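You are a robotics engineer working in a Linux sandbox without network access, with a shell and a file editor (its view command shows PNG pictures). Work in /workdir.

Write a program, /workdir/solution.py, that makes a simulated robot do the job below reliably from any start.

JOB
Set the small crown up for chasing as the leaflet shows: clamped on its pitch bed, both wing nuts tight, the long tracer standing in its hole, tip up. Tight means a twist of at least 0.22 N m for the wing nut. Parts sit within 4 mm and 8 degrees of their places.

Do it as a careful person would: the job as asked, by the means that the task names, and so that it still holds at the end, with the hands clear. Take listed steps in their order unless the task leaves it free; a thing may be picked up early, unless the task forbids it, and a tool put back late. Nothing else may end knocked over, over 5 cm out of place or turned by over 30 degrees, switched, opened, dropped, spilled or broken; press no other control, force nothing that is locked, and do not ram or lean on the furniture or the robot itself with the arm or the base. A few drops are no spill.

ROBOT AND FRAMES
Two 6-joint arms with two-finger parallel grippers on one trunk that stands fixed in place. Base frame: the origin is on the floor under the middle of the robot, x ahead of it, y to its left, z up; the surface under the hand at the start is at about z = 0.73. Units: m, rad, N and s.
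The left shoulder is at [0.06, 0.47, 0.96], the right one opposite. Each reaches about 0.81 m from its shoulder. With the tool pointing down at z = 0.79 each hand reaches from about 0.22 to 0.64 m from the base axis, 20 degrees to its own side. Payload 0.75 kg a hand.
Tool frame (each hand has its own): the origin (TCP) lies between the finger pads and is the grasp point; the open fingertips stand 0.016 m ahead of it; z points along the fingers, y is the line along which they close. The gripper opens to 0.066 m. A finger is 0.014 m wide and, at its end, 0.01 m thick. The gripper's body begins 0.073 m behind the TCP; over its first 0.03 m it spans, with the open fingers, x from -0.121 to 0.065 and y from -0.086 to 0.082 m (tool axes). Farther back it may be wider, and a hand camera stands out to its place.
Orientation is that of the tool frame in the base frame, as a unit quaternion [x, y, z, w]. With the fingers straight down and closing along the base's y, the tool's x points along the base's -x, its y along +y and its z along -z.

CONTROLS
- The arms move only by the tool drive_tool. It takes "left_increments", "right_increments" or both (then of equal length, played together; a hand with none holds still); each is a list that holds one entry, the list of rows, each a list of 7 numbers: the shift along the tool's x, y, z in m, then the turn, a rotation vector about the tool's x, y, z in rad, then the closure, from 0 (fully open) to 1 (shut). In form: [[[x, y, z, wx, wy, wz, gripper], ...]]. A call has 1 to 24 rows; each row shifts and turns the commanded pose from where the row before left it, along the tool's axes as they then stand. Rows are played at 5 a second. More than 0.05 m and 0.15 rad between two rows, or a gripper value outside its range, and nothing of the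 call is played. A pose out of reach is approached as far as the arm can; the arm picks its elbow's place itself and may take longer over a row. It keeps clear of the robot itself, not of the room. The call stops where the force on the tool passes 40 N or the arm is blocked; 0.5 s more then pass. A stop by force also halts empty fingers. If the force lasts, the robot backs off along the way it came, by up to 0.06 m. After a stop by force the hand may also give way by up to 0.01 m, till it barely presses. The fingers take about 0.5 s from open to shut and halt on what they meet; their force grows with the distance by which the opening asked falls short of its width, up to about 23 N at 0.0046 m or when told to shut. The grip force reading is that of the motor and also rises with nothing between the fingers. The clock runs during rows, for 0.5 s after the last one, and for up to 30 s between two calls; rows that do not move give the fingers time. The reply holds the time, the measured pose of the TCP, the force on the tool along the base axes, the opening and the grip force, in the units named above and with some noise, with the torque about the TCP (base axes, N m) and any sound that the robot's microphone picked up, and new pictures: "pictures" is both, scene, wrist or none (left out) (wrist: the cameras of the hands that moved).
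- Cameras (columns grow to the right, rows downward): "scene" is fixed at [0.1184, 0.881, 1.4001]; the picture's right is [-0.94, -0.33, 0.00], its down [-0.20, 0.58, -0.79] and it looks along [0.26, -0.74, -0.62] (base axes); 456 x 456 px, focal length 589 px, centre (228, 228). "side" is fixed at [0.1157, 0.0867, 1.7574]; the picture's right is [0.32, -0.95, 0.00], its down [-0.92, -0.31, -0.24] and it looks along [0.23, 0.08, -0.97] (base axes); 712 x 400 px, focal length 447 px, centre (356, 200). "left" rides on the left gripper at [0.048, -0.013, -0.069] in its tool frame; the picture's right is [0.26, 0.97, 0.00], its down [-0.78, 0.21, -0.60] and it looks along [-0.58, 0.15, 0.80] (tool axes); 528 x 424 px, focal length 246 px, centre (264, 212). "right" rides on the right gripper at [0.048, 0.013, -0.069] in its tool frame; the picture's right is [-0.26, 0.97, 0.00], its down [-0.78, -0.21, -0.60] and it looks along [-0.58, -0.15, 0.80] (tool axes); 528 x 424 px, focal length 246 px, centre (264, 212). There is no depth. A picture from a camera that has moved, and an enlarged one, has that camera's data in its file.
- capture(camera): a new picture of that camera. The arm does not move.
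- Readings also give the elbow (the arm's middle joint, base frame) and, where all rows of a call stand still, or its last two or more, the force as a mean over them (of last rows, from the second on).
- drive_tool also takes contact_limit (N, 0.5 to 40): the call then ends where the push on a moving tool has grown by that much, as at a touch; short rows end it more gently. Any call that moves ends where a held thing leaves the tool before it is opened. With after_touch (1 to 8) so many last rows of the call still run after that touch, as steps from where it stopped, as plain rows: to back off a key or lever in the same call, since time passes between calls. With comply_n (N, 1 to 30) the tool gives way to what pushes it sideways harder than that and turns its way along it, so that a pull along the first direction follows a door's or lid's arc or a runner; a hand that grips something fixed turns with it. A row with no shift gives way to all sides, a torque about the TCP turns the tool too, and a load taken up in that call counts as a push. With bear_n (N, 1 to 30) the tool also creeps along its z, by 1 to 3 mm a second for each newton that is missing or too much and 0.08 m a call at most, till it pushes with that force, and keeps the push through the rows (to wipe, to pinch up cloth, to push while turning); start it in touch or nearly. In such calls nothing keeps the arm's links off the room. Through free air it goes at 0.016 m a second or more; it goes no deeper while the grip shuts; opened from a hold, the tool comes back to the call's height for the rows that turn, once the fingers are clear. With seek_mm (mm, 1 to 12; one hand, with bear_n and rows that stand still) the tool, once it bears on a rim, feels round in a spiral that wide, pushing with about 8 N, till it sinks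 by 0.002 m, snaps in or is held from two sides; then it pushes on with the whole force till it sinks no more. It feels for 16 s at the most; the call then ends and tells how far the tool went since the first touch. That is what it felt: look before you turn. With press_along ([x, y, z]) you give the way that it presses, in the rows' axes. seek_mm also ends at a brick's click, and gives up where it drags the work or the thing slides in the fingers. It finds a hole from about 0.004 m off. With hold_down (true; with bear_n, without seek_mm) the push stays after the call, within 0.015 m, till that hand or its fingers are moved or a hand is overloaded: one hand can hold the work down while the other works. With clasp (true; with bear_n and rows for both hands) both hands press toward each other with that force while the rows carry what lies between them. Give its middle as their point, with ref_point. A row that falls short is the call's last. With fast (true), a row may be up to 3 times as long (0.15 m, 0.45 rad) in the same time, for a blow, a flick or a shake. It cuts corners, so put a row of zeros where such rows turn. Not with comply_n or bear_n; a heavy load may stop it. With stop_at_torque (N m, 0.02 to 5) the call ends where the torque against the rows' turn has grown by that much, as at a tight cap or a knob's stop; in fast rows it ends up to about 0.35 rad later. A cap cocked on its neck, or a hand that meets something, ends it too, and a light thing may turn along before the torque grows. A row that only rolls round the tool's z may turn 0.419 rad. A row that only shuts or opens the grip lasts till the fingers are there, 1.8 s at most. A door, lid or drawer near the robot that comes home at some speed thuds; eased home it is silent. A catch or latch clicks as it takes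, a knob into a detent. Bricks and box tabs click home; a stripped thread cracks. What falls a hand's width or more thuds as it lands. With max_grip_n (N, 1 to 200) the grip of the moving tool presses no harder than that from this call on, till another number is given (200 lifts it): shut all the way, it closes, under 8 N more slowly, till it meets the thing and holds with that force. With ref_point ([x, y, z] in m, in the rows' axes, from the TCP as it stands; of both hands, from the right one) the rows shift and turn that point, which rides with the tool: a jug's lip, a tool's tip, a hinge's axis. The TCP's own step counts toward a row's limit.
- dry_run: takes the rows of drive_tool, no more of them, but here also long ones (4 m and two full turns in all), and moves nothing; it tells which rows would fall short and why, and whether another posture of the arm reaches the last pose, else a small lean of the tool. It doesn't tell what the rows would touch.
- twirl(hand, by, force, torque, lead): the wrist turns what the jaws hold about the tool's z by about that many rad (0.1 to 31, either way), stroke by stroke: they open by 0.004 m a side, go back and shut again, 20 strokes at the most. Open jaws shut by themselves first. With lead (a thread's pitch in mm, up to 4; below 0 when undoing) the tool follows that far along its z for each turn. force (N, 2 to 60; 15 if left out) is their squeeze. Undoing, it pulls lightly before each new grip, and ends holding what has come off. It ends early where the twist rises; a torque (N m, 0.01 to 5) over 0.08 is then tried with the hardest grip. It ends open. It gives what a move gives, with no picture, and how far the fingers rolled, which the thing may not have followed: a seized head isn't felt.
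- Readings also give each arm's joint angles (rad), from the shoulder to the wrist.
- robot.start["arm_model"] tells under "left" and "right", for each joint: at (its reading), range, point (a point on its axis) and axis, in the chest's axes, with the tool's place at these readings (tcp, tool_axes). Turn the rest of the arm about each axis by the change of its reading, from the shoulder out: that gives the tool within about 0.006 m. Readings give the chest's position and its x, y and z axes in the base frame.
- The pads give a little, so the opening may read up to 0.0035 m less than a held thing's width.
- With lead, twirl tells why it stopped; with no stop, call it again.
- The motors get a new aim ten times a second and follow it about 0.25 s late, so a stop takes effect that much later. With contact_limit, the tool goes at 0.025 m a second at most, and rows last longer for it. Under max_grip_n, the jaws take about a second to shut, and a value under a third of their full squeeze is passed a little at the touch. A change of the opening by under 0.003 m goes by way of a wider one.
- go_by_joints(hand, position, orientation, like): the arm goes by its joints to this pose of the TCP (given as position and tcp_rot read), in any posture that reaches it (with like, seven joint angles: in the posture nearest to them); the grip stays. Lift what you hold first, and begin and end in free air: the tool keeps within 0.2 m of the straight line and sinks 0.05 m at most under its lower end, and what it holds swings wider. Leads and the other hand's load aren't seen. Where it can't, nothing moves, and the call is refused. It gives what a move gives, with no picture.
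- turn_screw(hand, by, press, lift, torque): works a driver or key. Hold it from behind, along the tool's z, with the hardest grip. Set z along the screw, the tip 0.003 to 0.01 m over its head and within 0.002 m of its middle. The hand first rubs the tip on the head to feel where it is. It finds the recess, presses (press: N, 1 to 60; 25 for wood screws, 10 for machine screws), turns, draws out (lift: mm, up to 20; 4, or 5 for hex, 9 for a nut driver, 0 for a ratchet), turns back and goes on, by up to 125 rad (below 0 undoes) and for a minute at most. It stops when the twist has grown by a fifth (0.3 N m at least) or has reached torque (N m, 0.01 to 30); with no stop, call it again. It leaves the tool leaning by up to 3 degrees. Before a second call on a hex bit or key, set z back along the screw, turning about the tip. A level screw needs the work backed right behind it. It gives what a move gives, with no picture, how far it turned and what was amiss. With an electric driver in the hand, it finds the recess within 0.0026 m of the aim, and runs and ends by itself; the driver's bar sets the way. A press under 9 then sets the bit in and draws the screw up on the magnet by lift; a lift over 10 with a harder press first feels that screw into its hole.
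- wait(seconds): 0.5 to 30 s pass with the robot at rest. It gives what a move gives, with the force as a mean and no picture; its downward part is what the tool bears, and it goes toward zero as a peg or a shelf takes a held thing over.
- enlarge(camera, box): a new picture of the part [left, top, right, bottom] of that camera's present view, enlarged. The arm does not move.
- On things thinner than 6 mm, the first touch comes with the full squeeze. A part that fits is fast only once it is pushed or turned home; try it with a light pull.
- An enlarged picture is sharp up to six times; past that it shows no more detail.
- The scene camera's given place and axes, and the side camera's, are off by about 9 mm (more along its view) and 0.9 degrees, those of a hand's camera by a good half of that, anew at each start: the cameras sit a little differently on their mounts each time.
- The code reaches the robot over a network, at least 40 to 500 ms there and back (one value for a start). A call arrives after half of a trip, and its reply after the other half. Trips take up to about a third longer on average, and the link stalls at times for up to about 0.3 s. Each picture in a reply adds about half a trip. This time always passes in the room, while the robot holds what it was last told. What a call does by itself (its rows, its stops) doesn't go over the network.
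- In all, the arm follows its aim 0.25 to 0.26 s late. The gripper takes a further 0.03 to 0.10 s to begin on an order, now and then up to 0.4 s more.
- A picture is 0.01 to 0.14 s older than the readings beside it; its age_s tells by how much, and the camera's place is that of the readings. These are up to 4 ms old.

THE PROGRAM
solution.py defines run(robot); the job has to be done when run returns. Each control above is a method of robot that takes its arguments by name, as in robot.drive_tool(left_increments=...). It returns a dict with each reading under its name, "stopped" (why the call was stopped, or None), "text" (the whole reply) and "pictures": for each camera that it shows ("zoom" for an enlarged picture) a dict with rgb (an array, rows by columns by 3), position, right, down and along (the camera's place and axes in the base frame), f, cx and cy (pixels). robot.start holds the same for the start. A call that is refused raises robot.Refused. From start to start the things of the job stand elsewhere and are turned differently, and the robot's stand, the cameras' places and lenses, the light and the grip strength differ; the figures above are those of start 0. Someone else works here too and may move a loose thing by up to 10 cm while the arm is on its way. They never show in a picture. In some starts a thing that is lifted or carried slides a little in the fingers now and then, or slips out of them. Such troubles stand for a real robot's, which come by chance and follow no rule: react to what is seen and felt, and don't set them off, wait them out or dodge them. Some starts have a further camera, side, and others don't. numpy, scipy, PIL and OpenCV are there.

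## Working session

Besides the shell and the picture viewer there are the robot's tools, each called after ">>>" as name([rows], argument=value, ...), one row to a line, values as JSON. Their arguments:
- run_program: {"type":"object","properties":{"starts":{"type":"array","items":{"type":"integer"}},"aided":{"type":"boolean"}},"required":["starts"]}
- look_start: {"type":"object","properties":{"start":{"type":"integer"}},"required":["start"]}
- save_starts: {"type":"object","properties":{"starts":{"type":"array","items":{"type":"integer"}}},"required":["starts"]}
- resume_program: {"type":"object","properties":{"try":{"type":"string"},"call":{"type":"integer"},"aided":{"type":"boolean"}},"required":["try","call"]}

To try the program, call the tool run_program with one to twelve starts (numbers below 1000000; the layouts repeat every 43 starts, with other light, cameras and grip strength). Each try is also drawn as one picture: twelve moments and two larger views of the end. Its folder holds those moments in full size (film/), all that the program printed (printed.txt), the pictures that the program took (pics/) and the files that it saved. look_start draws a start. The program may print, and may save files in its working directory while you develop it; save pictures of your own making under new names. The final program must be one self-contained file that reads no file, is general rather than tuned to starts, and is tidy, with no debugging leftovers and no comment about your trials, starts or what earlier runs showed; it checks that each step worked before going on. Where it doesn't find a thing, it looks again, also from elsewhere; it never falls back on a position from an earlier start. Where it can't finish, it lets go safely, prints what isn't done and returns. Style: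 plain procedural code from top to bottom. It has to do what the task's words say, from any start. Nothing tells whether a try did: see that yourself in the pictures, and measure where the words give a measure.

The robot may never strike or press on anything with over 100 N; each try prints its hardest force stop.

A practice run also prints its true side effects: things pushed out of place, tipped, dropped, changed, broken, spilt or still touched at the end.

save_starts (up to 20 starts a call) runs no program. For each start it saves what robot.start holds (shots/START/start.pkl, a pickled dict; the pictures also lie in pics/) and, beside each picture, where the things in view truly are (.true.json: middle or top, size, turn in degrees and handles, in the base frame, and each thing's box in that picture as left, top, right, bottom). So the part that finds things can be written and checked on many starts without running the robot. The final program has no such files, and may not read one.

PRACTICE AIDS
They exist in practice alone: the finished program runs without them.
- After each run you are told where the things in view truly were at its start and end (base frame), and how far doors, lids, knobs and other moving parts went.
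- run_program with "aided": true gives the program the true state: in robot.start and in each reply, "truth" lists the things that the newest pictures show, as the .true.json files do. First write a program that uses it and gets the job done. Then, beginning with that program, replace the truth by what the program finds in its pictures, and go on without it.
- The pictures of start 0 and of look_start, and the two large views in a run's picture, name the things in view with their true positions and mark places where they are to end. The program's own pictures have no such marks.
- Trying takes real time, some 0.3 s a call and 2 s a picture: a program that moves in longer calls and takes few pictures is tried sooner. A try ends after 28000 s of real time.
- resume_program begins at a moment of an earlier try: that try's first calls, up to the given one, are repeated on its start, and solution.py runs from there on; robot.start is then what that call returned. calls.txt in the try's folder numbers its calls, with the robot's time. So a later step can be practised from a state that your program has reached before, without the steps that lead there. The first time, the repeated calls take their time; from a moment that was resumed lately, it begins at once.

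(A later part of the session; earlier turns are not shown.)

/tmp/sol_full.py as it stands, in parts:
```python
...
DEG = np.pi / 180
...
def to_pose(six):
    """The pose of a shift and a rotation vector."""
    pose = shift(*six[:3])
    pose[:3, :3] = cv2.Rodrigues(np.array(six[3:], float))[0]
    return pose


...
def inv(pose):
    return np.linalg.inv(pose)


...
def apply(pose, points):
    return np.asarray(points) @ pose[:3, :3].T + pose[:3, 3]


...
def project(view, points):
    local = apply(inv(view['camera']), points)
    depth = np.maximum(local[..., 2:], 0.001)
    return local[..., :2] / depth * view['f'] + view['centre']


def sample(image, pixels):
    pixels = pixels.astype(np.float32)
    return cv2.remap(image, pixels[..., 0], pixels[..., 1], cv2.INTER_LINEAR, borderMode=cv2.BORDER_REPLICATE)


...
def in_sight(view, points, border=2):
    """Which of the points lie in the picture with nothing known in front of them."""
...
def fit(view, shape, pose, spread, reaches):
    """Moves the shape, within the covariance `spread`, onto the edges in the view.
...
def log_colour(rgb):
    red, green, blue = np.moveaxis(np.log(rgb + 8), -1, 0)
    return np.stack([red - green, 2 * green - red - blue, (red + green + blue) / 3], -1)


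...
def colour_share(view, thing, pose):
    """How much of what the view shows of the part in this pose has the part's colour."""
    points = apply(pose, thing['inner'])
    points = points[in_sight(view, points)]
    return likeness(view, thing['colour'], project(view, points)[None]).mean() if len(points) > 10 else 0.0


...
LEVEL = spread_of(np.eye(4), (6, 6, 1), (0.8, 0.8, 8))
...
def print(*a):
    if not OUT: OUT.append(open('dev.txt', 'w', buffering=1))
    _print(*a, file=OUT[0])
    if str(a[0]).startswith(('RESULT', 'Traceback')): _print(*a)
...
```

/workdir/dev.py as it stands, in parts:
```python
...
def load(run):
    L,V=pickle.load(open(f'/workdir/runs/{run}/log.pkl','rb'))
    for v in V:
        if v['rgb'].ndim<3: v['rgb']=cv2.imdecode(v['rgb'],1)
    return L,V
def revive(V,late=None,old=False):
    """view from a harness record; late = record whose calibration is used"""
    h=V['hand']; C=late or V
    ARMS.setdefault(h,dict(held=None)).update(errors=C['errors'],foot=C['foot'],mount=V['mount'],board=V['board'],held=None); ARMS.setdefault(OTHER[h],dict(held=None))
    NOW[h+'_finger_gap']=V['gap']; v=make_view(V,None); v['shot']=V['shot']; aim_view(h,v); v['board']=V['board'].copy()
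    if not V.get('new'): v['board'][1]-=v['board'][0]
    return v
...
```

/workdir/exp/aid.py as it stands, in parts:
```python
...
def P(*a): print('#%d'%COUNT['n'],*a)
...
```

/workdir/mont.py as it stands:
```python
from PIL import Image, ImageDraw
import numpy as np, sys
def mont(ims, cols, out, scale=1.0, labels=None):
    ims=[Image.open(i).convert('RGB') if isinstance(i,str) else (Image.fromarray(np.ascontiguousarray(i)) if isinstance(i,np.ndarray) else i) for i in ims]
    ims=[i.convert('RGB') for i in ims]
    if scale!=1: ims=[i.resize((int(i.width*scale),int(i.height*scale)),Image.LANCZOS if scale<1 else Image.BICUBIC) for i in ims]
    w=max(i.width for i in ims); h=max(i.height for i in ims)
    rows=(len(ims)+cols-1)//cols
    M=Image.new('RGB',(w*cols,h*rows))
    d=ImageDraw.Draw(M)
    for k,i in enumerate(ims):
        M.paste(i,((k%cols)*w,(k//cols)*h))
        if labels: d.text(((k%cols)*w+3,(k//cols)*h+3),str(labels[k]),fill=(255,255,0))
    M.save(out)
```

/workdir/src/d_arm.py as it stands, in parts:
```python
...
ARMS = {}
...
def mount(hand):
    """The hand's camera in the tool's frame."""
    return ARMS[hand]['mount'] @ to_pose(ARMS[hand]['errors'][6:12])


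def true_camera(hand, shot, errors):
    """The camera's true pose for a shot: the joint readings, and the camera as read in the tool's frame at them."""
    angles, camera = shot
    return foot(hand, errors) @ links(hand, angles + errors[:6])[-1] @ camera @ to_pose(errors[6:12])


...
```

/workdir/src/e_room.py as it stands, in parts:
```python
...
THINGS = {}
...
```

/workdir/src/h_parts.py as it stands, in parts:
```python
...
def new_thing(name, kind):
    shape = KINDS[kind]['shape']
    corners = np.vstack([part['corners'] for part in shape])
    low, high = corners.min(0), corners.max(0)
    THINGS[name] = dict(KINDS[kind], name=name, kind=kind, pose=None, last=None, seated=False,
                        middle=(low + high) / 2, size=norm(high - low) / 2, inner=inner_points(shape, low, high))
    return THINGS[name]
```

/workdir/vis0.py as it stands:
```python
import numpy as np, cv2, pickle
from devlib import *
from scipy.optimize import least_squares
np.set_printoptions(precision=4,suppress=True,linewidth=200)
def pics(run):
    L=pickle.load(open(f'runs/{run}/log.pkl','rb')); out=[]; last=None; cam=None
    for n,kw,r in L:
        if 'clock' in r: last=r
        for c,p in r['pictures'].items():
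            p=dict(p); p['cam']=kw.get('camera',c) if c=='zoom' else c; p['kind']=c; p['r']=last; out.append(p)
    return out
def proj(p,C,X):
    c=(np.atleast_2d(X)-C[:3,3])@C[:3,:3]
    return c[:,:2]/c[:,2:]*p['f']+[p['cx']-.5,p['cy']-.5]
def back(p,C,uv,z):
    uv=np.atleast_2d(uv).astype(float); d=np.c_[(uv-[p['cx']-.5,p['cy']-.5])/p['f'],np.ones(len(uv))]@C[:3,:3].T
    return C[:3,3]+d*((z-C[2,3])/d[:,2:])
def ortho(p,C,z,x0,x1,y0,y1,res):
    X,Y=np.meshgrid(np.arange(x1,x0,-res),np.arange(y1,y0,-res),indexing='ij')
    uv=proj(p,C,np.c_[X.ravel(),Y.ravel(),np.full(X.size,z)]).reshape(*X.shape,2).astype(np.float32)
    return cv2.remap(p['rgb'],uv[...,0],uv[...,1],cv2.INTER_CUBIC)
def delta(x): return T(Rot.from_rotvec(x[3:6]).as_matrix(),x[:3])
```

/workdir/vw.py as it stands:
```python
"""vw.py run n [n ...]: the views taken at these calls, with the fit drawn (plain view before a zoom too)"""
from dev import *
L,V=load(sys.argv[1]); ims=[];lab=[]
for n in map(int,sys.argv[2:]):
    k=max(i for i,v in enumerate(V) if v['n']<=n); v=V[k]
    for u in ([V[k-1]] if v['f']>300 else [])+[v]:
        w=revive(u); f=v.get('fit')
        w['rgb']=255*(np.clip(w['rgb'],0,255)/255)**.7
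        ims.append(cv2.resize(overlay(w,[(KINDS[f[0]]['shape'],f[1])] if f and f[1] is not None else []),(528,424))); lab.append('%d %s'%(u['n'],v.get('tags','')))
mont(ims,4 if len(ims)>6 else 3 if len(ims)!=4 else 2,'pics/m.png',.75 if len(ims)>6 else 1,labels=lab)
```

View /workdir/pics/m.png

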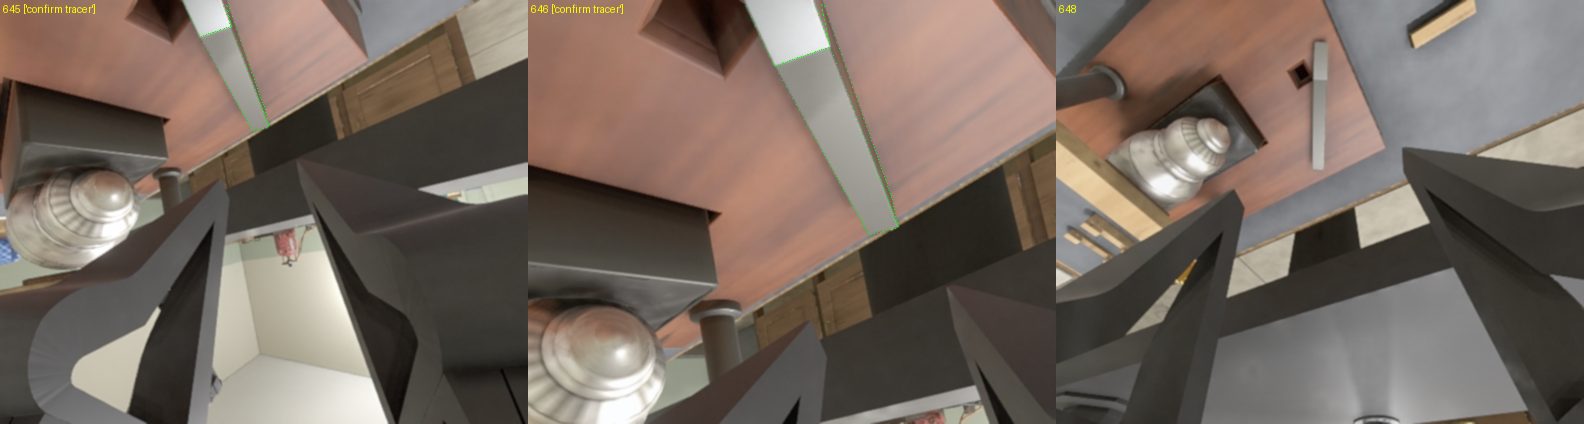

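```bash
cd /workdir; cat > an46.py <<'E'
from dev import *
L,V=load(sys.argv[1])
for n in map(int,sys.argv[2:]):
    k=max(i for i,v in enumerate(V) if v['n']<=n); v=V[k]; w=revive(v); kind,pose=v['fit']
    THINGS.clear(); t=new_thing(kind,kind)
    p,sh,_=fit(w,t['shape'],pose,LEVEL,(3,))
    pts=apply(pose,t['inner']); vis=in_sight(w,pts)
    c=log_colour(sample(w['rgb'],project(w,pts[vis])[None]))[0]-w['board']
    print(n,'shares',sh,'colour',colour_share(w,t,pose),'vis',vis.mean(),'board',w['board'],'col pct',np.percentile(c,[10,50,90],axis=0).round(2).tolist())
E
python3 an46.py 038_start77 646 649 594; python3 an46.py 038_start52 586
```

```text
646 shares (np.float64(0.807142267231692), np.float64(0.7941881000860983)) colour 0.04640654603430186 vis 0.95 board [0.033 0.047 5.008] col pct [[-0.02, -0.03, -0.2], [-0.01, -0.01, -0.11], [-0.01, 0.0, 0.0]]
649 shares (np.float64(0.8058525407034842), np.float64(0.7380477991588729)) colour 0.8272118169307047 vis 1.0 board [-0.01  -0.027  4.64 ] col pct [[0.02, 0.06, 0.01], [0.03, 0.07, 0.25], [0.03, 0.08, 0.41]]
594 shares (np.float64(0.6378082360145235), np.float64(0.6268250856691306)) colour 0.929934071287095 vis 1.0 board [-0.02  -0.002  4.606] col pct [[0.03, 0.06, -0.37], [0.04, 0.09, -0.34], [0.05, 0.13, -0.18]]
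586 shares (np.float64(0.8083962217083094), np.float64(0.7950613657175434)) colour 0.03846707159906264 vis 0.9433333333333334 board [0.029 0.049 5.173] col pct [[-0.02, -0.02, -0.13], [-0.02, -0.01, -0.07], [-0.01, -0.0, 0.01]]
```

```bash
cd /workdir; grep -nE "plan|FAIL|LOST|SEAT|TIGHTEN|STOP|wiggle|BACK|RESULT|lower|held" runs/038_start78/dev.txt | cut -c1-190 | head -70
```

```text
11:#69 plan bed ('left', 'g8 w55 l10>10', '[ 60. 240.   0.] [  0.   0. -30.]', False, 11.5) 3.1s
13:#81   lower 8 [-1.4  0.8 -0. ] [-0.1  0.9 -0.2] F [-9.7, 7.5, 1.7]
14:#84   held True s0.67 moved [-1.6 -0.1  2.1] [-2.  -2.4  0.2] gap 0.0559 at [136.6 209.   32.5] [   0.1    3.2 -111.3] T[ 2.3 -0.8 -0.6] y159.0 t2
16:#86   held True s0.68 moved [ 0.2 -0.   0.2] [ 0.7  0.1 -0.1] gap 0.0559 at [ 59.1 242.3  41.8] [ -0.4  -0.5 -30.2] T[ 2.1  2.4 -1.2] y-120.0 t3
17:#100   lower 13 [ 1.4 -0.7  1.2] [ 0.1 -0.8 -0.2] F [0.5, -0.3, 0.1]
18:#102 plan bed ('left', 'g21 w55 l50>50', '[ 0.  24.5 23.7] [0. 0. 0.]', True, 8.3) 1.1s
20:#113   lower 7 [ 0.8 -0.3  0. ] [-0.1  0.2 -0.1] F [-8.9, 4.1, 4.4]
21:#116   held True s0.61 moved [ 1.  1. -1.] [-2.5  1.1 -2.1] gap 0.0557 at [ 59.5 236.9  36.9] [  1.5   0.2 -27.4] T[ 0.3 -0.4 -0.1] y-121.0 t1
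23:#118   held True s0.67 moved [-0.   0.6 -0.1] [-0.7 -0.1 -0.3] gap 0.0557 at [-3.7 28.1 61.7] [0.7 0.4 0.7] T[ 1.4 -0.1 -0.3] y-93.0 t1
24:#127    wiggle sank 0.2 [-0.2, -0.7, 3.2]
25:#130    wiggle sank 0.1 [2.2, -4.6, 7.2]
26:#131   lower 12 [-0.4 -1.8  8.4] [ 1.1 -0.1  0.2] F [5.7, -9.8, -0.8]
27:#132   held True s0.76 moved [-0.9 -1.3  0.2] [ 1.9 -1.9  1.5] gap 0.0557 at [-1.8 22.1 31.6] [-0.8  0.1 -2.2] T[ 0.2 -0.7  0.6] y-94.0 t1
29:#135   held True s0.71 moved [ 1.   0.  -0.7] [0.7 0.4 0.3] gap 0.0557 at [-1.3 26.6 64.3] [ 0.7  0.9 -0.6] T[-0.1  0.4  0.2] y-91.0 t1
30:#146   lower 10 [0.2 0.3 4.5] [-0.3  0.1 -0. ] F [-7.8, 9.5, 3.7]
31:#147   held True s0.79 moved [-0.9 -0.9  0.5] [ 0.6 -0.6  0.5] gap 0.0557 at [-0.7 23.9 27.7] [-1.   0.1 -0.8] T[-0.7 -0.8  0.7] y-91.0 t1
33:#150   held True s0.67 moved [0.8 2.  0.5] [-2.7  0.9 -1.6] gap 0.0557 at [ 2.3 25.9 66.6] [ 1.2 -0.5  2.9] T[ 1.2 -0.4 -0.4] y-90.0 t0
34:#161    wiggle sank -0.5 [-2.3, 0.3, 3.0]
35:#163    wiggle sank -0.3 [-0.3, -0.7, 4.6]
36:#165   lower 14 [-0.8 -2.7  7.4] [ 1.4 -0.5  0.3] F [3.2, -6.9, -0.6]
37:#166   held True s0.78 moved [-1.1 -1.9  0.2] [ 2.4 -2.7  1.7] gap 0.0557 at [-1.5 21.  30.9] [-1.2 -0.1 -2.7] T[-0.5 -0.7 -0.1] y-93.0 t1
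39:#169   held True s0.66 moved [1.  1.8 0.6] [-2.4  0.9 -1.2] gap 0.0557 at [ 2.3 24.2 66. ] [ 0.9 -0.9  2.4] T[ 1.  -1.1 -1. ] y-90.0 t0
40:#182    wiggle sank 0.1 [-5.2, 4.9, 7.9]
41:#183    wiggle sank 0.2 [-5.2, 6.3, 7.7]
42:#184   lower 14 [ 0.9 -1.8  6.5] [-0.4  0.4 -0.2] F [-4.4, 4.0, 2.6]
43:#185   held True s0.77 moved [-1.  -1.8 -0.7] [ 2.3 -0.9  1.2] gap 0.0557 at [-2.  22.6 30.5] [-1.3  1.  -2.8] T[-0.8 -0.1  0.5] y-93.0 t2
45:#188   held True s0.66 moved [1.  1.7 0.6] [-2.3  1.  -1.4] gap 0.0557 at [ 2.7 24.7 66.8] [ 0.8 -0.5  2.3] T[ 0.5 -1.5 -1.2] y-90.0 t0
46:#200    wiggle sank -0.2 [-2.4, 1.8, 5.0]
47:#203    wiggle sank -0.1 [-7.1, 5.6, 6.9]
48:#204   lower 15 [-0.3 -2.3  6.7] [ 0.9  0.  -0. ] F [4.9, -7.2, -0.2]
49:#205   held True s0.78 moved [-1.3 -1.9 -0.1] [ 2.6 -2.6  1.3] gap 0.0557 at [-2.2 22.7 30.5] [-1.7  0.9 -2.8] T[-0.9 -0.9  0.5] y-93.0 t2
51:#208   held True s0.68 moved [1.1 1.2 0. ] [-1.2  0.7 -0.6] gap 0.0557 at [-0.7 24.2 65.7] [ 0.6 -0.4  1.3] T[ 0.2 -0.  -0.3] y-90.0 t0
52:#221   lower 12 [0.2 0.5 4.7] [-0.5  0.9 -0.2] F [-5.5, 8.8, 4.6]
53:#222   held True s0.77 moved [-1.2 -1.2  0. ] [ 1.1 -1.   0.7] gap 0.0557 at [-1.  23.  28.3] [-1.5  1.2 -1.5] T[-0.7 -0.6  0.3] y-91.0 t2
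54:#223  put_down BACK
55:#225   held True s0.66 moved [ 1.7 -0.1  0.7] [ 0.2  1.7 -0.6] gap 0.0557 at [ 63.9 239.2  46.9] [  2.2  -0.3 -29.7] T[-1.5  0.8 -1.1] y-120.0 t1
56:#238   lower 12 [ 1.1 -1.1  0.7] [-0.1  0.  -0.7] F [1.9, -1.6, 0.5]
57:#240 plan bed ('left', 'g21 w55 l50>50', '[ 0.  24.5 23.7] [0. 0. 0.]', True, 9.8) 2.6s
58:#242  confirm bed FAIL s0.29 moved [ 1.6 -3.7 -1.1] [-0.5 -0.  -1. ] T[ 61 233  15] y-121.0 t0
59:#242  TAKE FAILED bed 0.066
62:#249 plan bed ('left', 'g21 w55 l50>50', '[ 0.  24.5 23.7] [0. 0. 0.]', True, 9.8) 1.9s
64:#261   lower 8 [-1.6  0.5 -0.8] [-0.6  1.1 -0.6] F [-11.1, 3.7, 4.3]
65:#264   held True s0.52 moved [ 3.1 -0.5 -1.7] [-0.6  3.4 -0. ] gap 0.0563 at [ 57.7 236.6  35.1] [  3.    0.6 -31.9] T[-1.5  0.9 -2. ] y-122.0 t0
67:#267   held True s0.67 moved [ 0.2  0.  -0.2] [0.5 0.1 0.4] gap 0.0563 at [-5.1 29.8 60.1] [ 1.1  1.1 -0.4] T[-1.8  0.5 -1.9] y-90.0 t2
68:#279   lower 11 [ 0.4 -1.5  1.8] [-0.7  0.   0.1] F [-5.5, 6.5, 2.4]
69:#280   held True s0.78 moved [-2.8 -0.1 -0.7] [-0.1 -2.2 -0.1] gap 0.0561 at [ 0.3 22.  27.3] [-2.9  0.1  0.2] T[-0.7 -0.3  0.3] y-90.0 t3
71:#283   held True s0.68 moved [1.  2.  0.5] [-2.6  1.1 -2.1] gap 0.0561 at [ 2.4 27.6 64.3] [1.4 0.4 3.4] T[ 0.6 -0.8 -0.7] y-90.0 t0
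72:#295    wiggle sank -0.4 [-8.9, 7.0, 4.1]
73:#297    wiggle sank 0.2 [-1.3, -1.9, 7.3]
74:#298   lower 14 [-0.2 -3.3  7.5] [ 0.2  0.  -0.1] F [6.7, -9.8, -3.4]
75:#299   held True s0.78 moved [-1.2 -0.3 -0.3] [ 0.3 -1.4 -0.1] gap 0.0561 at [-0.5 20.8 31.3] [-1.2  0.4 -0.3] T[ 0.6 -0.9  0.3] y-93.0 t1
77:#302   held True s0.69 moved [1.5 0.2 0.5] [-0.2  1.6 -0.2] gap 0.0561 at [ 2.4 27.2 65.5] [ 2.  -0.1  0.3] T[ 0.4 -0.3 -1.5] y-93.0 t0
78:#313    wiggle sank 0.4 [-1.7, 0.2, 7.3]
79:#314    wiggle sank 0.2 [0.6, -1.5, 6.6]
80:#315   lower 12 [-0.5 -3.8  6.3] [ 0.1 -0.7  0.5] F [3.9, -5.8, -1.6]
81:#316   held True s0.79 moved [-1.5 -0.1 -0.7] [ 0.2 -1.4  0.1] gap 0.0561 at [ 0.5 20.3 30.6] [-1.4 -0.6  0.3] T[ 0.4 -1.3  0.6] y-93.0 t2
83:#319   held True s0.73 moved [ 1.6 -1.7 -0.4] [2.9 1.1 2.1] gap 0.0561 at [ 0.1 25.4 69.7] [ 1.1 -0.1 -3.7] T[-0.9  1.2 -1.3] y-93.0 t0
84:#331   lower 11 [ 1.2 -0.3  3.2] [-0.7  0.1  0.1] F [-7.4, 11.4, 4.0]
85:#332   held True s0.79 moved [-1.6 -0.2  0.3] [-0.4 -1.1 -0.2] gap 0.0561 at [-0.2 23.  27. ] [-1.8  0.   0.6] T[-1.2 -0.5 -0. ] y-89.0 t2
87:#335   held True s0.71 moved [ 1.5  0.2 -0.2] [0.3 1.1 0. ] gap 0.0561 at [-0.7 24.6 69.8] [ 0.8  0.  -0.4] T[-0.7  0.4 -1.2] y-90.0 t1
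88:#348   lower 12 [ 0.2 -1.2  2.4] [-1.1  0.3 -0.2] F [-4.7, 3.9, 2.4]
89:#349   held True s0.77 moved [-1.5 -0.2  0. ] [-0.4 -0.8 -0.1] gap 0.0561 at [ 0.1 23.6 26.3] [-1.9  0.2  0.2] T[-0.9  0.1  0.3] y-90.0 t2
91:#352   held True s0.64 moved [ 0.   2.4 -0.1] [-3.  -0.  -2.3] gap 0.0561 at [ 2.3 25.4 68.2] [ 0.  -0.   3.6] T[ 1.3 -0.6  0.2] y-90.0 t0
92:#363    wiggle sank -0.3 [-2.7, 1.4, 4.5]
93:#366    wiggle sank 0.1 [-0.9, -0.6, 6.2]
94:#367   lower 14 [2.7 1.  9.1] [ 1.8  0.1 -0.6] F [8.0, -9.9, -1.6]
95:#368   held True s0.54 moved [ 2.4 -1.7  0.9] [2.1 1.6 1.6] gap 0.0561 at [ 1.1 25.2 29.4] [ 3.4  0.2 -3.3] T[-0.9  0.3 -2.7] y-95.0 t1
96:#369  put_down BACK
97:#371   held True s0.54 moved [0.3 0.1 0.1] [-0.   0.2  0.7] gap 0.0561 at [ 65.3 230.2  47.8] [  0.3  -1.6 -32. ] T[-1.1  0.4 -2.2] y-123.0 t3
98:#381   lower 9 [ 1.2 -0.   3.2] [-0.1  0.2 -0.5] F [-4.2, 1.7, 0.7]
```

```bash
cd /workdir; ls runs | tail -45 | tr '\n' ' '; cat > an47.py <<'E'
from dev import *
import collections
res=collections.defaultdict(list)
for run in sorted(os.listdir('runs')):
    if run[:3] not in ('035','036','037','038') or not os.path.exists(f'runs/{run}/log.pkl'): continue
    L,V=pickle.load(open(f'runs/{run}/log.pkl','rb'))
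    for v in V:
        if not any(t.startswith('held') for t in v.get('tags',[])) or v['fit'][1] is None or not v['truth'] or v['held'] is None: continue
        kind,pose=v['fit']
        if kind not in('bed','bar','tracer'): continue
        h=v['hand']; ARMS.setdefault(h,{}).update(errors=v['errors'],foot=v['foot'],mount=v['mount'])
        T=true_camera(h,v['shot'],v['errors'])@inv(mount(h)); ih=inv(T)@pose
        ax=np.abs(ih[1,:3]).argmax(); a=ih[:3,ax]*np.sign(ih[1,ax])
        sq=to_pose(np.r_[0,0,0,np.cross(a,[0,1,0])])@ih
        name={'bed':'pitch bed','bar':'clamp bar','tracer':'long tracer'}[kind]
        tr=[t for t in v['truth'] if t['name']==name]
        if not tr or kind=='tracer': 
            res[kind].append((run,v['n'],a[2]/DEG,a[0]/DEG,np.nan,np.nan,ih[1,3]*1e3)); continue
        y=tr[0]['yaw']+90
        f=lambda P:(np.arctan2(P[1,0],P[0,0])/DEG-y+90)%180-90
        res[kind].append((run,v['n'],a[2]/DEG,a[0]/DEG,f(pose),f(T@sq),ih[1,3]*1e3))
for k,r in res.items():
    A=np.array([x[2:] for x in r]); print(k,len(A),'dev about x, about z, yaw err fit, yaw err squared, y shift'); print(' rms',np.sqrt(np.nanmean(A**2,0)),'p90',np.nanpercentile(np.abs(A),90,axis=0),'max',np.nanmax(np.abs(A),0))
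    for run in sorted({x[0] for x in r}):
        B=np.array([x[2:] for x in r if x[0]==run]); print('   ',run,len(B),'mean',B.mean(0).round(1),'sd',B.std(0).round(1))
E
python3 an47.py 2>&1 | grep -v Warn
```

```text
029_start0 029_start1 029_start14 029_start17 029_start18 029_start19 029_start20 029_start25 029_start33 029_start34 029_start36 029_start37 030_start2 030_start23 030_start42 031_start0 031_start18 031_start3 031_start42 032_start0 032_start18 032_start3 032_start42 033_start42 034_start42 035_start0 036_start0 036_start18 036_start26 036_start3 036_start36 036_start6 037_start2 038_start49 038_start52 038_start57 038_start59 038_start61 038_start62 038_start66 038_start69 038_start77 038_start78 038_start80 038_start83   A=np.array([x[2:] for x in r]); print(k,len(A),'dev about x, about z, yaw err fit, yaw err squared, y shift'); print(' rms',np.sqrt(np.nanmean(A**2,0)),'p90',np.nanpercentile(np.abs(A),90,axis=0),'max',np.nanmax(np.abs(A),0))
  return fnb._ureduce(a,
  A=np.array([x[2:] for x in r]); print(k,len(A),'dev about x, about z, yaw err fit, yaw err squared, y shift'); print(' rms',np.sqrt(np.nanmean(A**2,0)),'p90',np.nanpercentile(np.abs(A),90,axis=0),'max',np.nanmax(np.abs(A),0))
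bed 166 dev about x, about z, yaw err fit, yaw err squared, y shift
 rms [1.03  0.657 0.973 0.331 0.773] p90 [1.757 0.948 1.415 0.546 1.201] max [3.176 2.584 3.682 1.024 1.826]
    036_start0 3 mean [-1.4  0.4 -0.2 -0.4  0.6] sd [0.  0.  0.1 0.1 0.1]
    036_start18 9 mean [ 0.3 -0.4 -0.8 -0.1  0.5] sd [1.  0.5 0.9 0.3 0.7]
    036_start26 3 mean [ 0.2 -0.2 -0.1  0.  -0.8] sd [0.  0.  0.2 0.2 0. ]
    036_start3 3 mean [-0.3  0.8  0.4 -0.3 -0.3] sd [0.3 0.3 0.4 0.2 0.3]
    036_start36 3 mean [ 1.5 -0.4 -0.3 -0.2 -0.6] sd [0.3 0.2 0.2 0.1 0.1]
    036_start6 3 mean [-1.5  0.4  0.  -0.1 -0.7] sd [1.  0.3 0.3 0.1 0.4]
    038_start49 3 mean [-0.4  0.2  0.5  0.3  0.5] sd [0.4 0.2 0.  0.2 0.1]
    038_start52 6 mean [ 0.  -0.3 -0.1  0.1  0.8] sd [0.2 0.3 0.4 0.4 0.2]
    038_start57 3 mean [-0.2  0.4  0.2 -0.2 -0.8] sd [0.1 0.3 0.3 0.1 0.1]
    038_start59 3 mean [-0.2  0.2 -0.2 -0.3 -0.4] sd [0.9 0.2 0.4 0.2 0.5]
    038_start61 47 mean [ 0.4 -0.3 -0.4  0.1  0.2] sd [0.5 0.3 0.6 0.3 0.7]
    038_start62 3 mean [ 0.7  0.5  0.1 -0.5 -1. ] sd [0.2 0.2 0.3 0.5 0.1]
    038_start66 6 mean [-0.3  0.5  0.5 -0.  -0. ] sd [0.4 0.3 0.5 0.6 0.3]
    038_start69 9 mean [ 0.8 -0.1 -0.1 -0.2 -1.2] sd [0.7 0.6 0.3 0.2 0.2]
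    038_start77 5 mean [ 0.3 -0.1  0.   0.1  0.1] sd [0.7 0.2 0.3 0.2 0.2]
    038_start78 50 mean [-0.7  0.4  0.7 -0.1 -0.2] sd [1.1 0.9 1.3 0.3 0.8]
    038_start80 3 mean [0.6 0.2 0.5 0.3 0.4] sd [0.7 0.1 0.1 0.1 0.4]
    038_start83 4 mean [ 1.   0.4  0.3 -0.1 -0.6] sd [1.2 0.2 0.1 0.3 0.5]
bar 63 dev about x, about z, yaw err fit, yaw err squared, y shift
 rms [2.165 0.478 0.275 0.531 0.642] p90 [2.667 0.769 0.459 0.899 0.956] max [8.612 1.285 0.613 1.275 2.472]
    036_start0 4 mean [-0.3  0.7 -0.2 -1.   0.8] sd [0.3 0.  0.1 0.2 0.1]
    036_start18 3 mean [ 1.  -0.1 -0.2 -0.2  0.4] sd [0.1 0.1 0.2 0.1 0. ]
    036_start26 3 mean [ 0.4  0.   0.2  0.3 -0.5] sd [0.1 0.1 0.1 0.1 0.2]
    036_start3 5 mean [-0.6  0.4 -0.  -0.4 -0. ] sd [1.  0.2 0.2 0.2 0.2]
    036_start36 3 mean [ 1.   0.3 -0.  -0.1  0. ] sd [0.5 0.1 0.4 0.3 0.3]
    036_start6 5 mean [-1.   0.2  0.  -0.1 -0.6] sd [1.  0.3 0.3 0.3 0.6]
    038_start49 5 mean [ 1.2 -0.4  0.   0.5 -0.3] sd [0.7 0.3 0.3 0.3 0.2]
    038_start52 3 mean [-1.6 -0.5  0.3  0.8  0.3] sd [0.1 0.1 0.2 0.2 0. ]
    038_start57 3 mean [-3.9 -0.5  0.  -0.3  0.1] sd [0.5 0.2 0.4 0.4 0.1]
    038_start59 5 mean [-0.2  0.1  0.1 -0.   0. ] sd [1.  0.1 0.2 0.1 0.4]
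    038_start61 4 mean [ 0.8 -0.2  0.1  0.1 -0.5] sd [0.1 0.1 0.3 0.4 0.1]
    038_start62 3 mean [-0.4 -0.1  0.3  0.3 -0.1] sd [0.2 0.  0.3 0.3 0. ]
    038_start66 3 mean [ 0.9  0.4 -0.  -0.4 -0.3] sd [0.1 0.1 0.3 0.2 0.2]
    038_start69 3 mean [ 7.5  0.8  0.   0.9 -2.1] sd [1.2 0.2 0.1 0.1 0.3]
    038_start77 3 mean [ 0.8  0.3 -0.1 -0.4  0.1] sd [0.2 0.1 0.1 0.1 0.1]
    038_start80 5 mean [ 1.4 -0.6 -0.2  0.6 -0.3] sd [1.3 0.5 0.2 0.2 0.5]
    038_start83 3 mean [-1.4 -0.5  0.1  0.1  0.1] sd [0.3 0.1 0.1 0.1 0. ]
tracer 64 dev about x, about z, yaw err fit, yaw err squared, y shift
 rms [1.278 0.734   nan   nan 0.469] p90 [1.738 1.259   nan   nan 0.693] max [4.7   2.023   nan   nan 1.252]
    036_start0 5 mean [ 1.5  0.6  nan  nan -0.1] sd [0.9 0.8 nan nan 0.1]
    036_start3 5 mean [-0.8  0.   nan  nan -0. ] sd [0.6 0.2 nan nan 0.3]
    036_start36 7 mean [0.5 0.3 nan nan 0.3] sd [0.7 0.5 nan nan 0.2]
    038_start49 5 mean [ 0.2  0.5  nan  nan -0.1] sd [1.1 1.  nan nan 0.5]
    038_start52 2 mean [-0.2 -0.   nan  nan  0. ] sd [1.2 0.  nan nan 0.1]
    038_start57 5 mean [ 2.2  0.   nan  nan -1.1] sd [1.3 0.6 nan nan 0.2]
    038_start59 5 mean [-0.7  0.1  nan  nan  0.3] sd [0.2 0.6 nan nan 0.2]
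    038_start61 7 mean [-0.6  0.2  nan  nan -0.2] sd [0.5 0.7 nan nan 0.2]
    038_start62 5 mean [ 1.6 -0.9  nan  nan -0.5] sd [0.7 0.9 nan nan 0.1]
    038_start66 6 mean [-0.1 -0.1  nan  nan -0.4] sd [0.6 0.2 nan nan 0.1]
    038_start69 5 mean [ 0.4 -0.3  nan  nan -0.3] sd [1.2 0.9 nan nan 0.3]
    038_start77 2 mean [-0.5  0.6  nan  nan  0.4] sd [0.8 0.  nan nan 0.2]
    038_start83 5 mean [-0.3 -0.2  nan  nan  0.3] sd [0.5 0.2 nan nan 0.1]
```

```bash
cd /workdir; cat runs/038_start80/dev.txt | cut -c1-200 | sed -n 1,140p
```

```text
#46  study bed s0.74 [135.4 309.6  -1.3] [  0.4  -2.1 124.4] T[ 0.8 -0.8 -1.3] y34.0 t0
#49  study crown s0.25 NONE [ 251. -241.   26.] T[-40 245  35] y0.0 t90
#51  study crown s0.37 NONE [ 263. -133.   26.] T[-40 245  35] y0.0 t90
#53  study crown s0.32 NONE [ 254. -112.   26.] T[-40 245  35] y0.0 t90
#56  study crown s0.68 [-39.5 245.   34.2] [ 9.2 89.4 99.9] T[ 0.5  0.  -0.8] y0.0 t90
#60  study bar s0.79 [ -27.9 -267.3    6.8] [-0.2 -4.7 95.8] T[ 0.1  0.3 -0.8] y-174.0 t5
#63  study nut s0.73 [ 108.7 -336.9    0.1] [  0.2   0.1 -18.3] T[-0.3  0.   0.1] y162.0 t0
#66  study other nut s0.75 [  52.2 -269.7    0.3] [ 0.1 -0.2 58.9] T[0.2 0.2 0.2] y-121.0 t0
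#69  study tracer s0.61 [ 132.3 -284.8   18.6] [-98.3  89.3 -98.3] T[-0.5  0.2 -0.4] y-90.0 t90
CK ready call 69
#69 plan bed ('left', 'g27 w55 l2>0', '[ 0.  24.5 23.7] [0. 0. 0.]', True, 4.5) 0.4s
#72  confirm bed True s0.72 moved [-0.7 -0.1  1.1] [-0.4  0.   0.1] T[ 0.1 -0.7 -0.2] y34.0 t0
#81   lower 8 [-0.1 -0.3 -2.4] [ 0.5 -0.6 -0.2] F [0.7, 0.9, 1.9]
#84   held True s0.73 moved [-1.3 -0.1  0.4] [ 1.6 -0.1 -0.3] gap 0.0563 at [129.7 312.3  36.7] [  1.4  -1.6 124.6] T[ 1.3  0.2 -0.3] y34.0 t1
#87   sight left True [ 0.4  0.2 -0.2 -0.1  0.8 -0.2]
#87   held True s0.74 moved [0.6 0.8 0.9] [-1.6 -0.3  0.2] gap 0.0559 at [-1.2 22.4 71.2] [-0.7 -1.6 -0.4] T[ 1.3 -1.4  0.2] y-91.0 t2
#100   lower 12 [ 1.5 -2.   1.4] [-0.1 -0.3  0.2] F [2.5, -4.2, 5.8]
#101   held True s0.77 moved [ 0.8 -0.3  0.2] [ 0.3 -0.5 -0.2] gap 0.0559 at [ 1.3 23.3 23.9] [-0.6  0.1  0.4] T[ 1.3 -0.5 -0.1] y-90.0 t0
#104  confirm bed True s0.77 moved [ 0.3 -0.3  0.6] [-0.6 -0.1  0.4] T[0.2 0.3 0.3] y-90.0 t0
#104 SEAT bed left t 197.6
CK bed call 104
#104 plan crown ('left', 'g9 w57 l1>0', '[ 0.  19.8 70.2] [-90.  90.   0.]', True, 3.9) 0.1s
#106  confirm crown True s0.64 moved [-1.5 -0.3  0.4] [-0.4 -0.2 -0.3] T[ 0.  -0.3 -0.4] y0.0 t90
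#115   lower 8 [0.  0.  0.4] [-0.   0.2 -0. ] F [0.5, -0.5, 2.8]
#118   held True s0.65 moved [-0.3  0.9 -0.4] [-0.2 -0.  -0.3] gap 0.0576 at [-43.  245.6  74.9] [ 44.9  89.4 135.8] T[ 1.  -0.4 -0.1] y7.0 t90
#120   sight left True [ 0.   0.  -0.  -0.1 -0.1 -0.2]
#120   held True s0.62 moved [-0.1  0.1  0.2] [ 0.1  0.8 -0.1] gap 0.0576 at [ -0.1  15.6 115.7] [-14.8  89.5  75.1] T[ 0.9 -0.4  0.7] y-10.0 t89
#138   lower 17 [ 1.1 -1.4  1.4] [-0.7 -1.1  0. ] F [-3.6, 2.0, 3.0]
#139   held True s0.64 moved [ 0.3 -0.   0.3] [0.1 1.5 0.1] gap 0.0576 at [ 1.1 18.7 70.3] [-50.3  88.7  39.6] T[ 1.1 -0.3  0.3] y-9.0 t89
#142  confirm crown True s0.63 moved [ 0.  -0.7  0.1] [ 1.3 -0.2  0.2] T[0.  0.1 0.3] y0.0 t90
#142 SEAT crown left t 239.8
CK crown call 142
#142 plan bar ('right', 'g5 w24 l5>0', '[-30.  -70.   34.6] [0. 0. 0.]', False, 6.2) 1.9s
#145  confirm bar True s0.84 moved [-0.5  0.   0.8] [0.3 0.  0.1] T[-0.4  0.3 -0.1] y-174.0 t5
#153   lower 7 [-2.1 -0.4  0.6] [-1.2  0.6  0. ] F [-2.1, -2.4, 2.6]
#156   held True s0.79 moved [-1.1 -0.7 -0.7] [-0.4 -0.4  1.3] gap 0.0229 at [ -29.3 -265.5   51.1] [ 1.  -5.3 94.5] T[-0.2  0.1  0.4] y-175.0 t5
#156  put_down 
#158   held True s0.74 moved [ 0.1 -0.2  0.7] [ 0.5 -0.6 -0.2] gap 0.0229 at [-35.3 -67.9  76.7] [-0.6 -0.3  0.7] T[ 0.7  0.1 -0.9] y91.0 t0
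#170   lower 11 [0.3 0.5 0.6] [-0.4 -0.3 -0.1] F [0.4, -0.4, 6.0]
#172 plan bar ('left', 'g4 w24 l10>10', '[  0.  46. 103.] [0. 0. 0.]', True, 3.2) 0.0s
#175  confirm bar True s0.82 moved [0.3 0.3 0.4] [-0.3 -0.   0.1] T[0.3 0.4 0.4] y90.0 t0
#184   lower 8 [-0.2  0.3  0.4] [0.2 0.1 0.1] F [-0.9, -0.1, 3.0]
#187   held True s0.75 moved [ 0.   0.1 -0.4] [2.  0.  0.3] gap 0.0227 at [-30.4 -68.3  76. ] [-1.6  0.5 -0.2] T[ 0.6 -0.2  0.4] y90.0 t1
#189   sight left True [ 0.1  0.   0.  -0.   0.   0. ]
#189   held True s0.73 moved [-0.  -0.1  0. ] [ 0.7  0.  -0.2] gap 0.0227 at [ -2.3  47.6 146.5] [-0.7  0.2 -0. ] T[ 0.7 -0.3 -0.1] y90.0 t2
#208   lower 18 [ 1.2 -0.8  1.4] [ 0.1 -0.4 -0.2] F [0.6, 0.1, 7.9]
#209   held True s0.73 moved [0.1 0.2 0.7] [-0.2  0.5 -0.2] gap 0.0227 at [  1.2  45.4 102.7] [0.2 0.1 0. ] T[ 0.2 -0.6 -0.9] y90.0 t3
#212  confirm bar True s0.82 moved [ 1.  -0.  -0.6] [   0.1   -0.3 -180. ] T[-0.  -0.  -0.2] y90.0 t0
#212 SEAT bar left t 326.7
CK bar call 212
#212 plan other nut ('right', 'g10 w40 l0>0', '[-120.  -90.    0.] [ 0.  0. 90.]', False, 6.4) 7.5s
#216  confirm other nut True s0.61 moved [-0.6  0.6 -0.7] [ 0.6  0.4 -0.2] T[-0.3  0.7 -0.5] y-121.0 t0
#224   lower 7 [-2.9 -0.7 -0.4] [-0.5  0.3 -0.1] F [-6.4, -3.3, 3.1]
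#228   held True s0.64 moved [ 0.  -0.3  0.4] [-0.2 -0.1 -0.5] gap 0.0396 at [  48.2 -272.6   41.1] [ 1.1  0.6 59.1] T[ 0.4  0.4 -1. ] y-121.0 t1
#228  put_down 
#231   held True s0.58 moved [ 0.1  0.2 -0.5] [-0.6 -0.4 -0.3] gap 0.0396 at [-121.   -91.8   41.7] [ 0.6  0.6 90.7] T[ 0.1  1.3 -0.3] y-90.0 t0
#243   lower 11 [-0.3  0.3  1.1] [ 0.1 -0.1 -0.2] F [-2.5, -4.6, 6.8]
#245 plan other nut ('left', 'g13 w40 l10>10', '[ 68.   46.  122.5] [ 0.  0. 45.]', True, 3.4) 0.0s
#249  confirm other nut True s0.63 moved [-0.7 -1.4  0.5] [-0.2 -0.3 -0.6] T[ 0.2 -0.3  0.5] y-91.0 t0
#256   lower 6 [ 0.5 -0.9  0. ] [-0.2  0.  -0.2] F [-1.0, 4.0, 2.6]
#260   held FAIL s0.11 moved [0. 0. 0.] [0. 0. 0.] gap 0.0404 at [-122.   -89.    40.9] [ 0.  -0.5 89.4] T[-0.  -6.1 40.9] y-91.0 t0
#260  put_down BACK
  [261 drive_tool] STOP stopped in row 1 (left hand): the held thing left the tool; the commanded pose is now the measured one
#261  TRAVEL FAILED left [-122.   -91.2   71.6] [ -0.2 -10.5  -0.6] [ 1.11  0.91  0.93 -0.13  1.21  1.24] 
#261   LOST other nut [-123.  -89.   15.]
#261   held FAIL s0.11 moved [0. 0. 0.] [0. 0. 0.] gap 0.0001 at [-123.1  -89.1   44.2] [ 0.1 -0.6 89.5] T[-1.  -6.2 44.1] y-91.0 t0
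#266  study other nut s0.76 [-121.7  -82.6    0.4] [-0.1 -0.1 89.1] T[0.2 0.3 0.3] y-91.0 t0
#266 plan other nut ('left', 'g13 w40 l10>10', '[ 68.   46.  122.5] [ 0.  0. 45.]', True, 3.4) 0.0s
#270  confirm other nut FAIL s0.01 moved [-1.7 -7.1  0. ] [-0.1  0.  -0.6] T[-106 -159   11] y-92.0 t0
#270  TAKE FAILED other nut 0.0568
#274  study other nut s0.68 [-105.4 -158.7    0.3] [-0.2  0.  87.5] T[0.6 0.4 0.3] y-92.0 t0
#274 plan other nut ('left', 'g37 w17 l20>20', '[ 68.   46.  122.5] [  0.   0. 105.]', True, 5.0) 0.2s
#278  confirm other nut True s0.65 moved [-1.1  0.1  1. ] [-0.   0.2  0. ] T[-0.5  0.4  1.3] y-92.0 t0
#285   lower 6 [0.2 0.3 0.8] [-0.4 -0.2  0.2] F [2.7, -4.8, 2.7]
#289   held True s0.72 moved [0.2 0.7 0.7] [ 0.6 -0.2 -0. ] gap 0.0161 at [-105.2 -157.2   45.1] [ 0.   0.  87.4] T[ 0.8 -0.2  1. ] y-93.0 t0
#291   sight left True [-0.1 -0.  -0.   0.1 -0.2  0.2]
#292   held True s0.70 moved [ 0.1 -0.2 -0.1] [0.  0.2 0. ] gap 0.0161 at [ 67.2  48.6 165. ] [  0.   -0.2 105. ] T[ 1.3 -0.4 -0.1] y-75.0 t0
#304   lower 11 [0.8 0.5 1.6] [-0.6  0.2  0.2] F [-1.8, 3.8, 6.4]
#306   held True s0.69 moved [-0.3  0.   0.7] [-1.   0.7 -2. ] gap 0.0159 at [ 69.   46.  122.5] [  0.1  -0.2 107.4] T[ 1.  -0.   0.5] y-73.0 t0
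#310  confirm other nut True s0.61 moved [-0.2  0.7  0.8] [   0.1   -0.5 -177.7] T[-0.2  0.7  1.2] y-73.0 t0
#310 SEAT other nut left t 479.8
CK other_nut call 310
#312     see True s0.74 [ 68.4  46.  123. ] [ -0.3  -0.2 106.9] T[ 0.  -0.   0.9] y-73.0 t0
#322   lower 8 [-0.5  0.7 -2. ] [-0.1 -0.2  0.1] F [12.7, -9.1, -0.3]
#329    stroke [ 67.5  46.7 132.9] -2.60>2.89 tw -0.04 see True s0.72 [ 68.3  46.  122.1] [-0.2  0.4 14.7] T[ 0. -0.  1.] y15.0 t0
#335    stroke [ 67.2  46.  135.8] -0.99>2.89 tw 0.04 see True s0.73 [ 68.1  45.8 121.2] [-0.4  0.1 16. ] T[ 0.  -0.   0.1] y-164.0 t0
#342    stroke [ 67.8  45.4 133.7] -1.00>2.90 tw 0.07 see True s0.75 [ 68.1  45.8 120.6] [-0.1  0.5 18.9] T[ 0.  -0.   0.5] y19.0 t0
#349    stroke [ 67.2  45.3 129.7] -0.99>2.90 tw 0.02 see True s0.74 [ 68.2  45.9 120.1] [-0.7  0.9 20. ] T[ 0. -0.  0.] y-159.0 t0
#357    stroke [ 68.8  45.8 130.3] -0.98>2.90 tw -0.03 see True s0.75 [ 68.   45.8 119.3] [-0.5  0.2 18.7] T[ 0.  -0.   0.3] y19.0 t0
#363    stroke [ 67.6  45.6 130. ] -0.98>2.90 tw 0.05 see True s0.74 [ 68.1  45.9 118.8] [-0.2  0.5 20.5] T[ 0.  -0.   0.7] y-159.0 t0
#372    stroke [ 66.5  47.  128.3] -1.09>2.90 tw 0.07 see FAIL s0.17 [ 67.4  44.3 118.4] [ -0.9  -0.2 127.4] T[-24.   26.    0.7] y0.0 t0
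#373 TIGHTEN other nut FAILED t 590.9
CK tight_other_nut call 373
#375  confirm other nut FAIL s0.08 moved [ 8.7 -3.4 -0. ] [ 0.1 -0.2 -5. ] T[ 92  20 129] y1.0 t0
#378  study other nut s0.36 NONE [143. -22.  11.] T[ 92  20 129] y1.0 t0
#389  study other nut s0.00 NONE [ 206. -277.   11.] T[ 92  20 129] y1.0 t0
#391  study other nut s0.00 NONE [ 122. -262.   11.] T[ 92  20 129] y1.0 t0
#393  study other nut s0.01 NONE [  62. -355.   11.] T[ 92  20 129] y1.0 t0
#395  study other nut s0.00 NONE [ 248. -205.   11.] T[ 92  20 129] y1.0 t0
#397  study other nut s0.00 NONE [ 164. -202.   11.] T[ 92  20 129] y1.0 t0
#399  study other nut s0.09 NONE [ 104. -292.   11.] T[ 92  20 129] y1.0 t0
#402  study other nut s0.00 NONE [ -4. 167.  11.] T[ 92  20 129] y1.0 t0
#404  study other nut s0.00 NONE [104. 161.  11.] T[ 92  20 129] y1.0 t0
#406  study other nut s0.00 NONE [ -4. 158.  11.] T[ 92  20 129] y1.0 t0
#423  study other nut s0.00 NONE [119.  -4.  11.] T[ 92  20 129] y1.0 t0
#425  study other nut s0.06 NONE [ 41. -31.  11.] T[ 92  20 129] y1.0 t0
#427  study other nut s0.00 NONE [  14. -133.   11.] T[ 92  20 129] y1.0 t0
#430  study other nut s0.00 NONE [140. -40.  11.] T[ 92  20 129] y1.0 t0
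#433  study other nut s0.22 NONE [179. -73.  11.] T[ 92  20 129] y-41.0 t0
#435  study other nut s0.06 NONE [101. -16.  11.] T[ 92  20 129] y-41.0 t0
#451  study other nut s0.00 NONE [158. -10.  11.] T[ 92  20 129] y-41.0 t0
#453  study other nut s0.04 NONE [ 80. -40.  11.] T[ 92  20 129] y-41.0 t0
#458  study other nut s0.03 NONE [ 92. 272.  11.] T[ 92  20 129] y-41.0 t0
#460  study other nut s0.00 NONE [197. 296.  11.] T[ 92  20 129] y-41.0 t0
#462  study other nut s0.00 NONE [101. 263.  11.] T[ 92  20 129] y-41.0 t0
#465  study other nut s0.03 NONE [ 41. -94.  11.] T[ 92  20 129] y-41.0 t0
#467  study other nut s0.06 NONE [ -43. -118.   11.] T[ 92  20 129] y-41.0 t0
#469  study other nut s0.00 NONE [ -67. -226.   11.] T[ 92  20 129] y-41.0 t0
#469 SEAT other nut FAILED t 830.5
CK other_nut call 469
RESULT a wing nut is not on its stud and tight calls 470 t 835.6
```

```bash
cd /workdir; cat > an48.py <<'E'
from dev import *
L,V=pickle.load(open(f'runs/{sys.argv[1]}/log.pkl','rb')); h=sys.argv[2]
for n in range(int(sys.argv[3]),int(sys.argv[4])+1):
    c,a,r=L[n-1]; rows=a.get(h+'_increments',[[]])[0]
    tr=[(t['name'][:6],t['centre'],t.get('yaw')) for t in r.get('truth') or [] if t['name'] in('chasing clamp',)]
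    print(n,c,len(rows),'sum',np.array(rows).sum(0)[:6].round(3) if rows else '', rows and round(rows[-1][6],2),{k:v for k,v in a.items() if 'incr' not in k},'t',r['clock'],r[h+'_position'],'F',r[h+'_force'],'T',r[h+'_torque'],'gap',r[h+'_finger_gap'],r[h+'_gripper_force'],'q',np.array(r[h+'_joint angles'])[[0,1,3,4,5,6]],r['stopped'] or '',tr)
E
python3 an48.py 038_start80 left 349 374; python3 vw.py 038_start80 363 372 375; ls runs/038_start80 | head -30; cat runs/038_start80/printed.txt | tail
```

```text
calls.txt
ck_bar.pkl
ck_bed.pkl
ck_crown.pkl
ck_other_nut.pkl
ck_ready.pkl
ck_tight_other_nut.pkl
dev.txt
film
film.png
log.pkl
pics
printed.txt
solution.py
RESULT a wing nut is not on its stud and tight calls 470 t 835.6Traceback (most recent call last):
  File "/workdir/an48.py", line 6, in <module>
    print(n,c,len(rows),'sum',np.array(rows).sum(0)[:6].round(3) if rows else '', rows and round(rows[-1][6],2),{k:v for k,v in a.items() if 'incr' not in k},'t',r['clock'],r[h+'_position'],'F',r[h+'_force'],'T',r[h+'_torque'],'gap',r[h+'_finger_gap'],r[h+'_gripper_force'],'q',np.array(r[h+'_joint angles'])[[0,1,3,4,5,6]],r['stopped'] or '',tr)
                                                                                                                                                                  ~^^^^^^^^^
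KeyError: 'clock'
```

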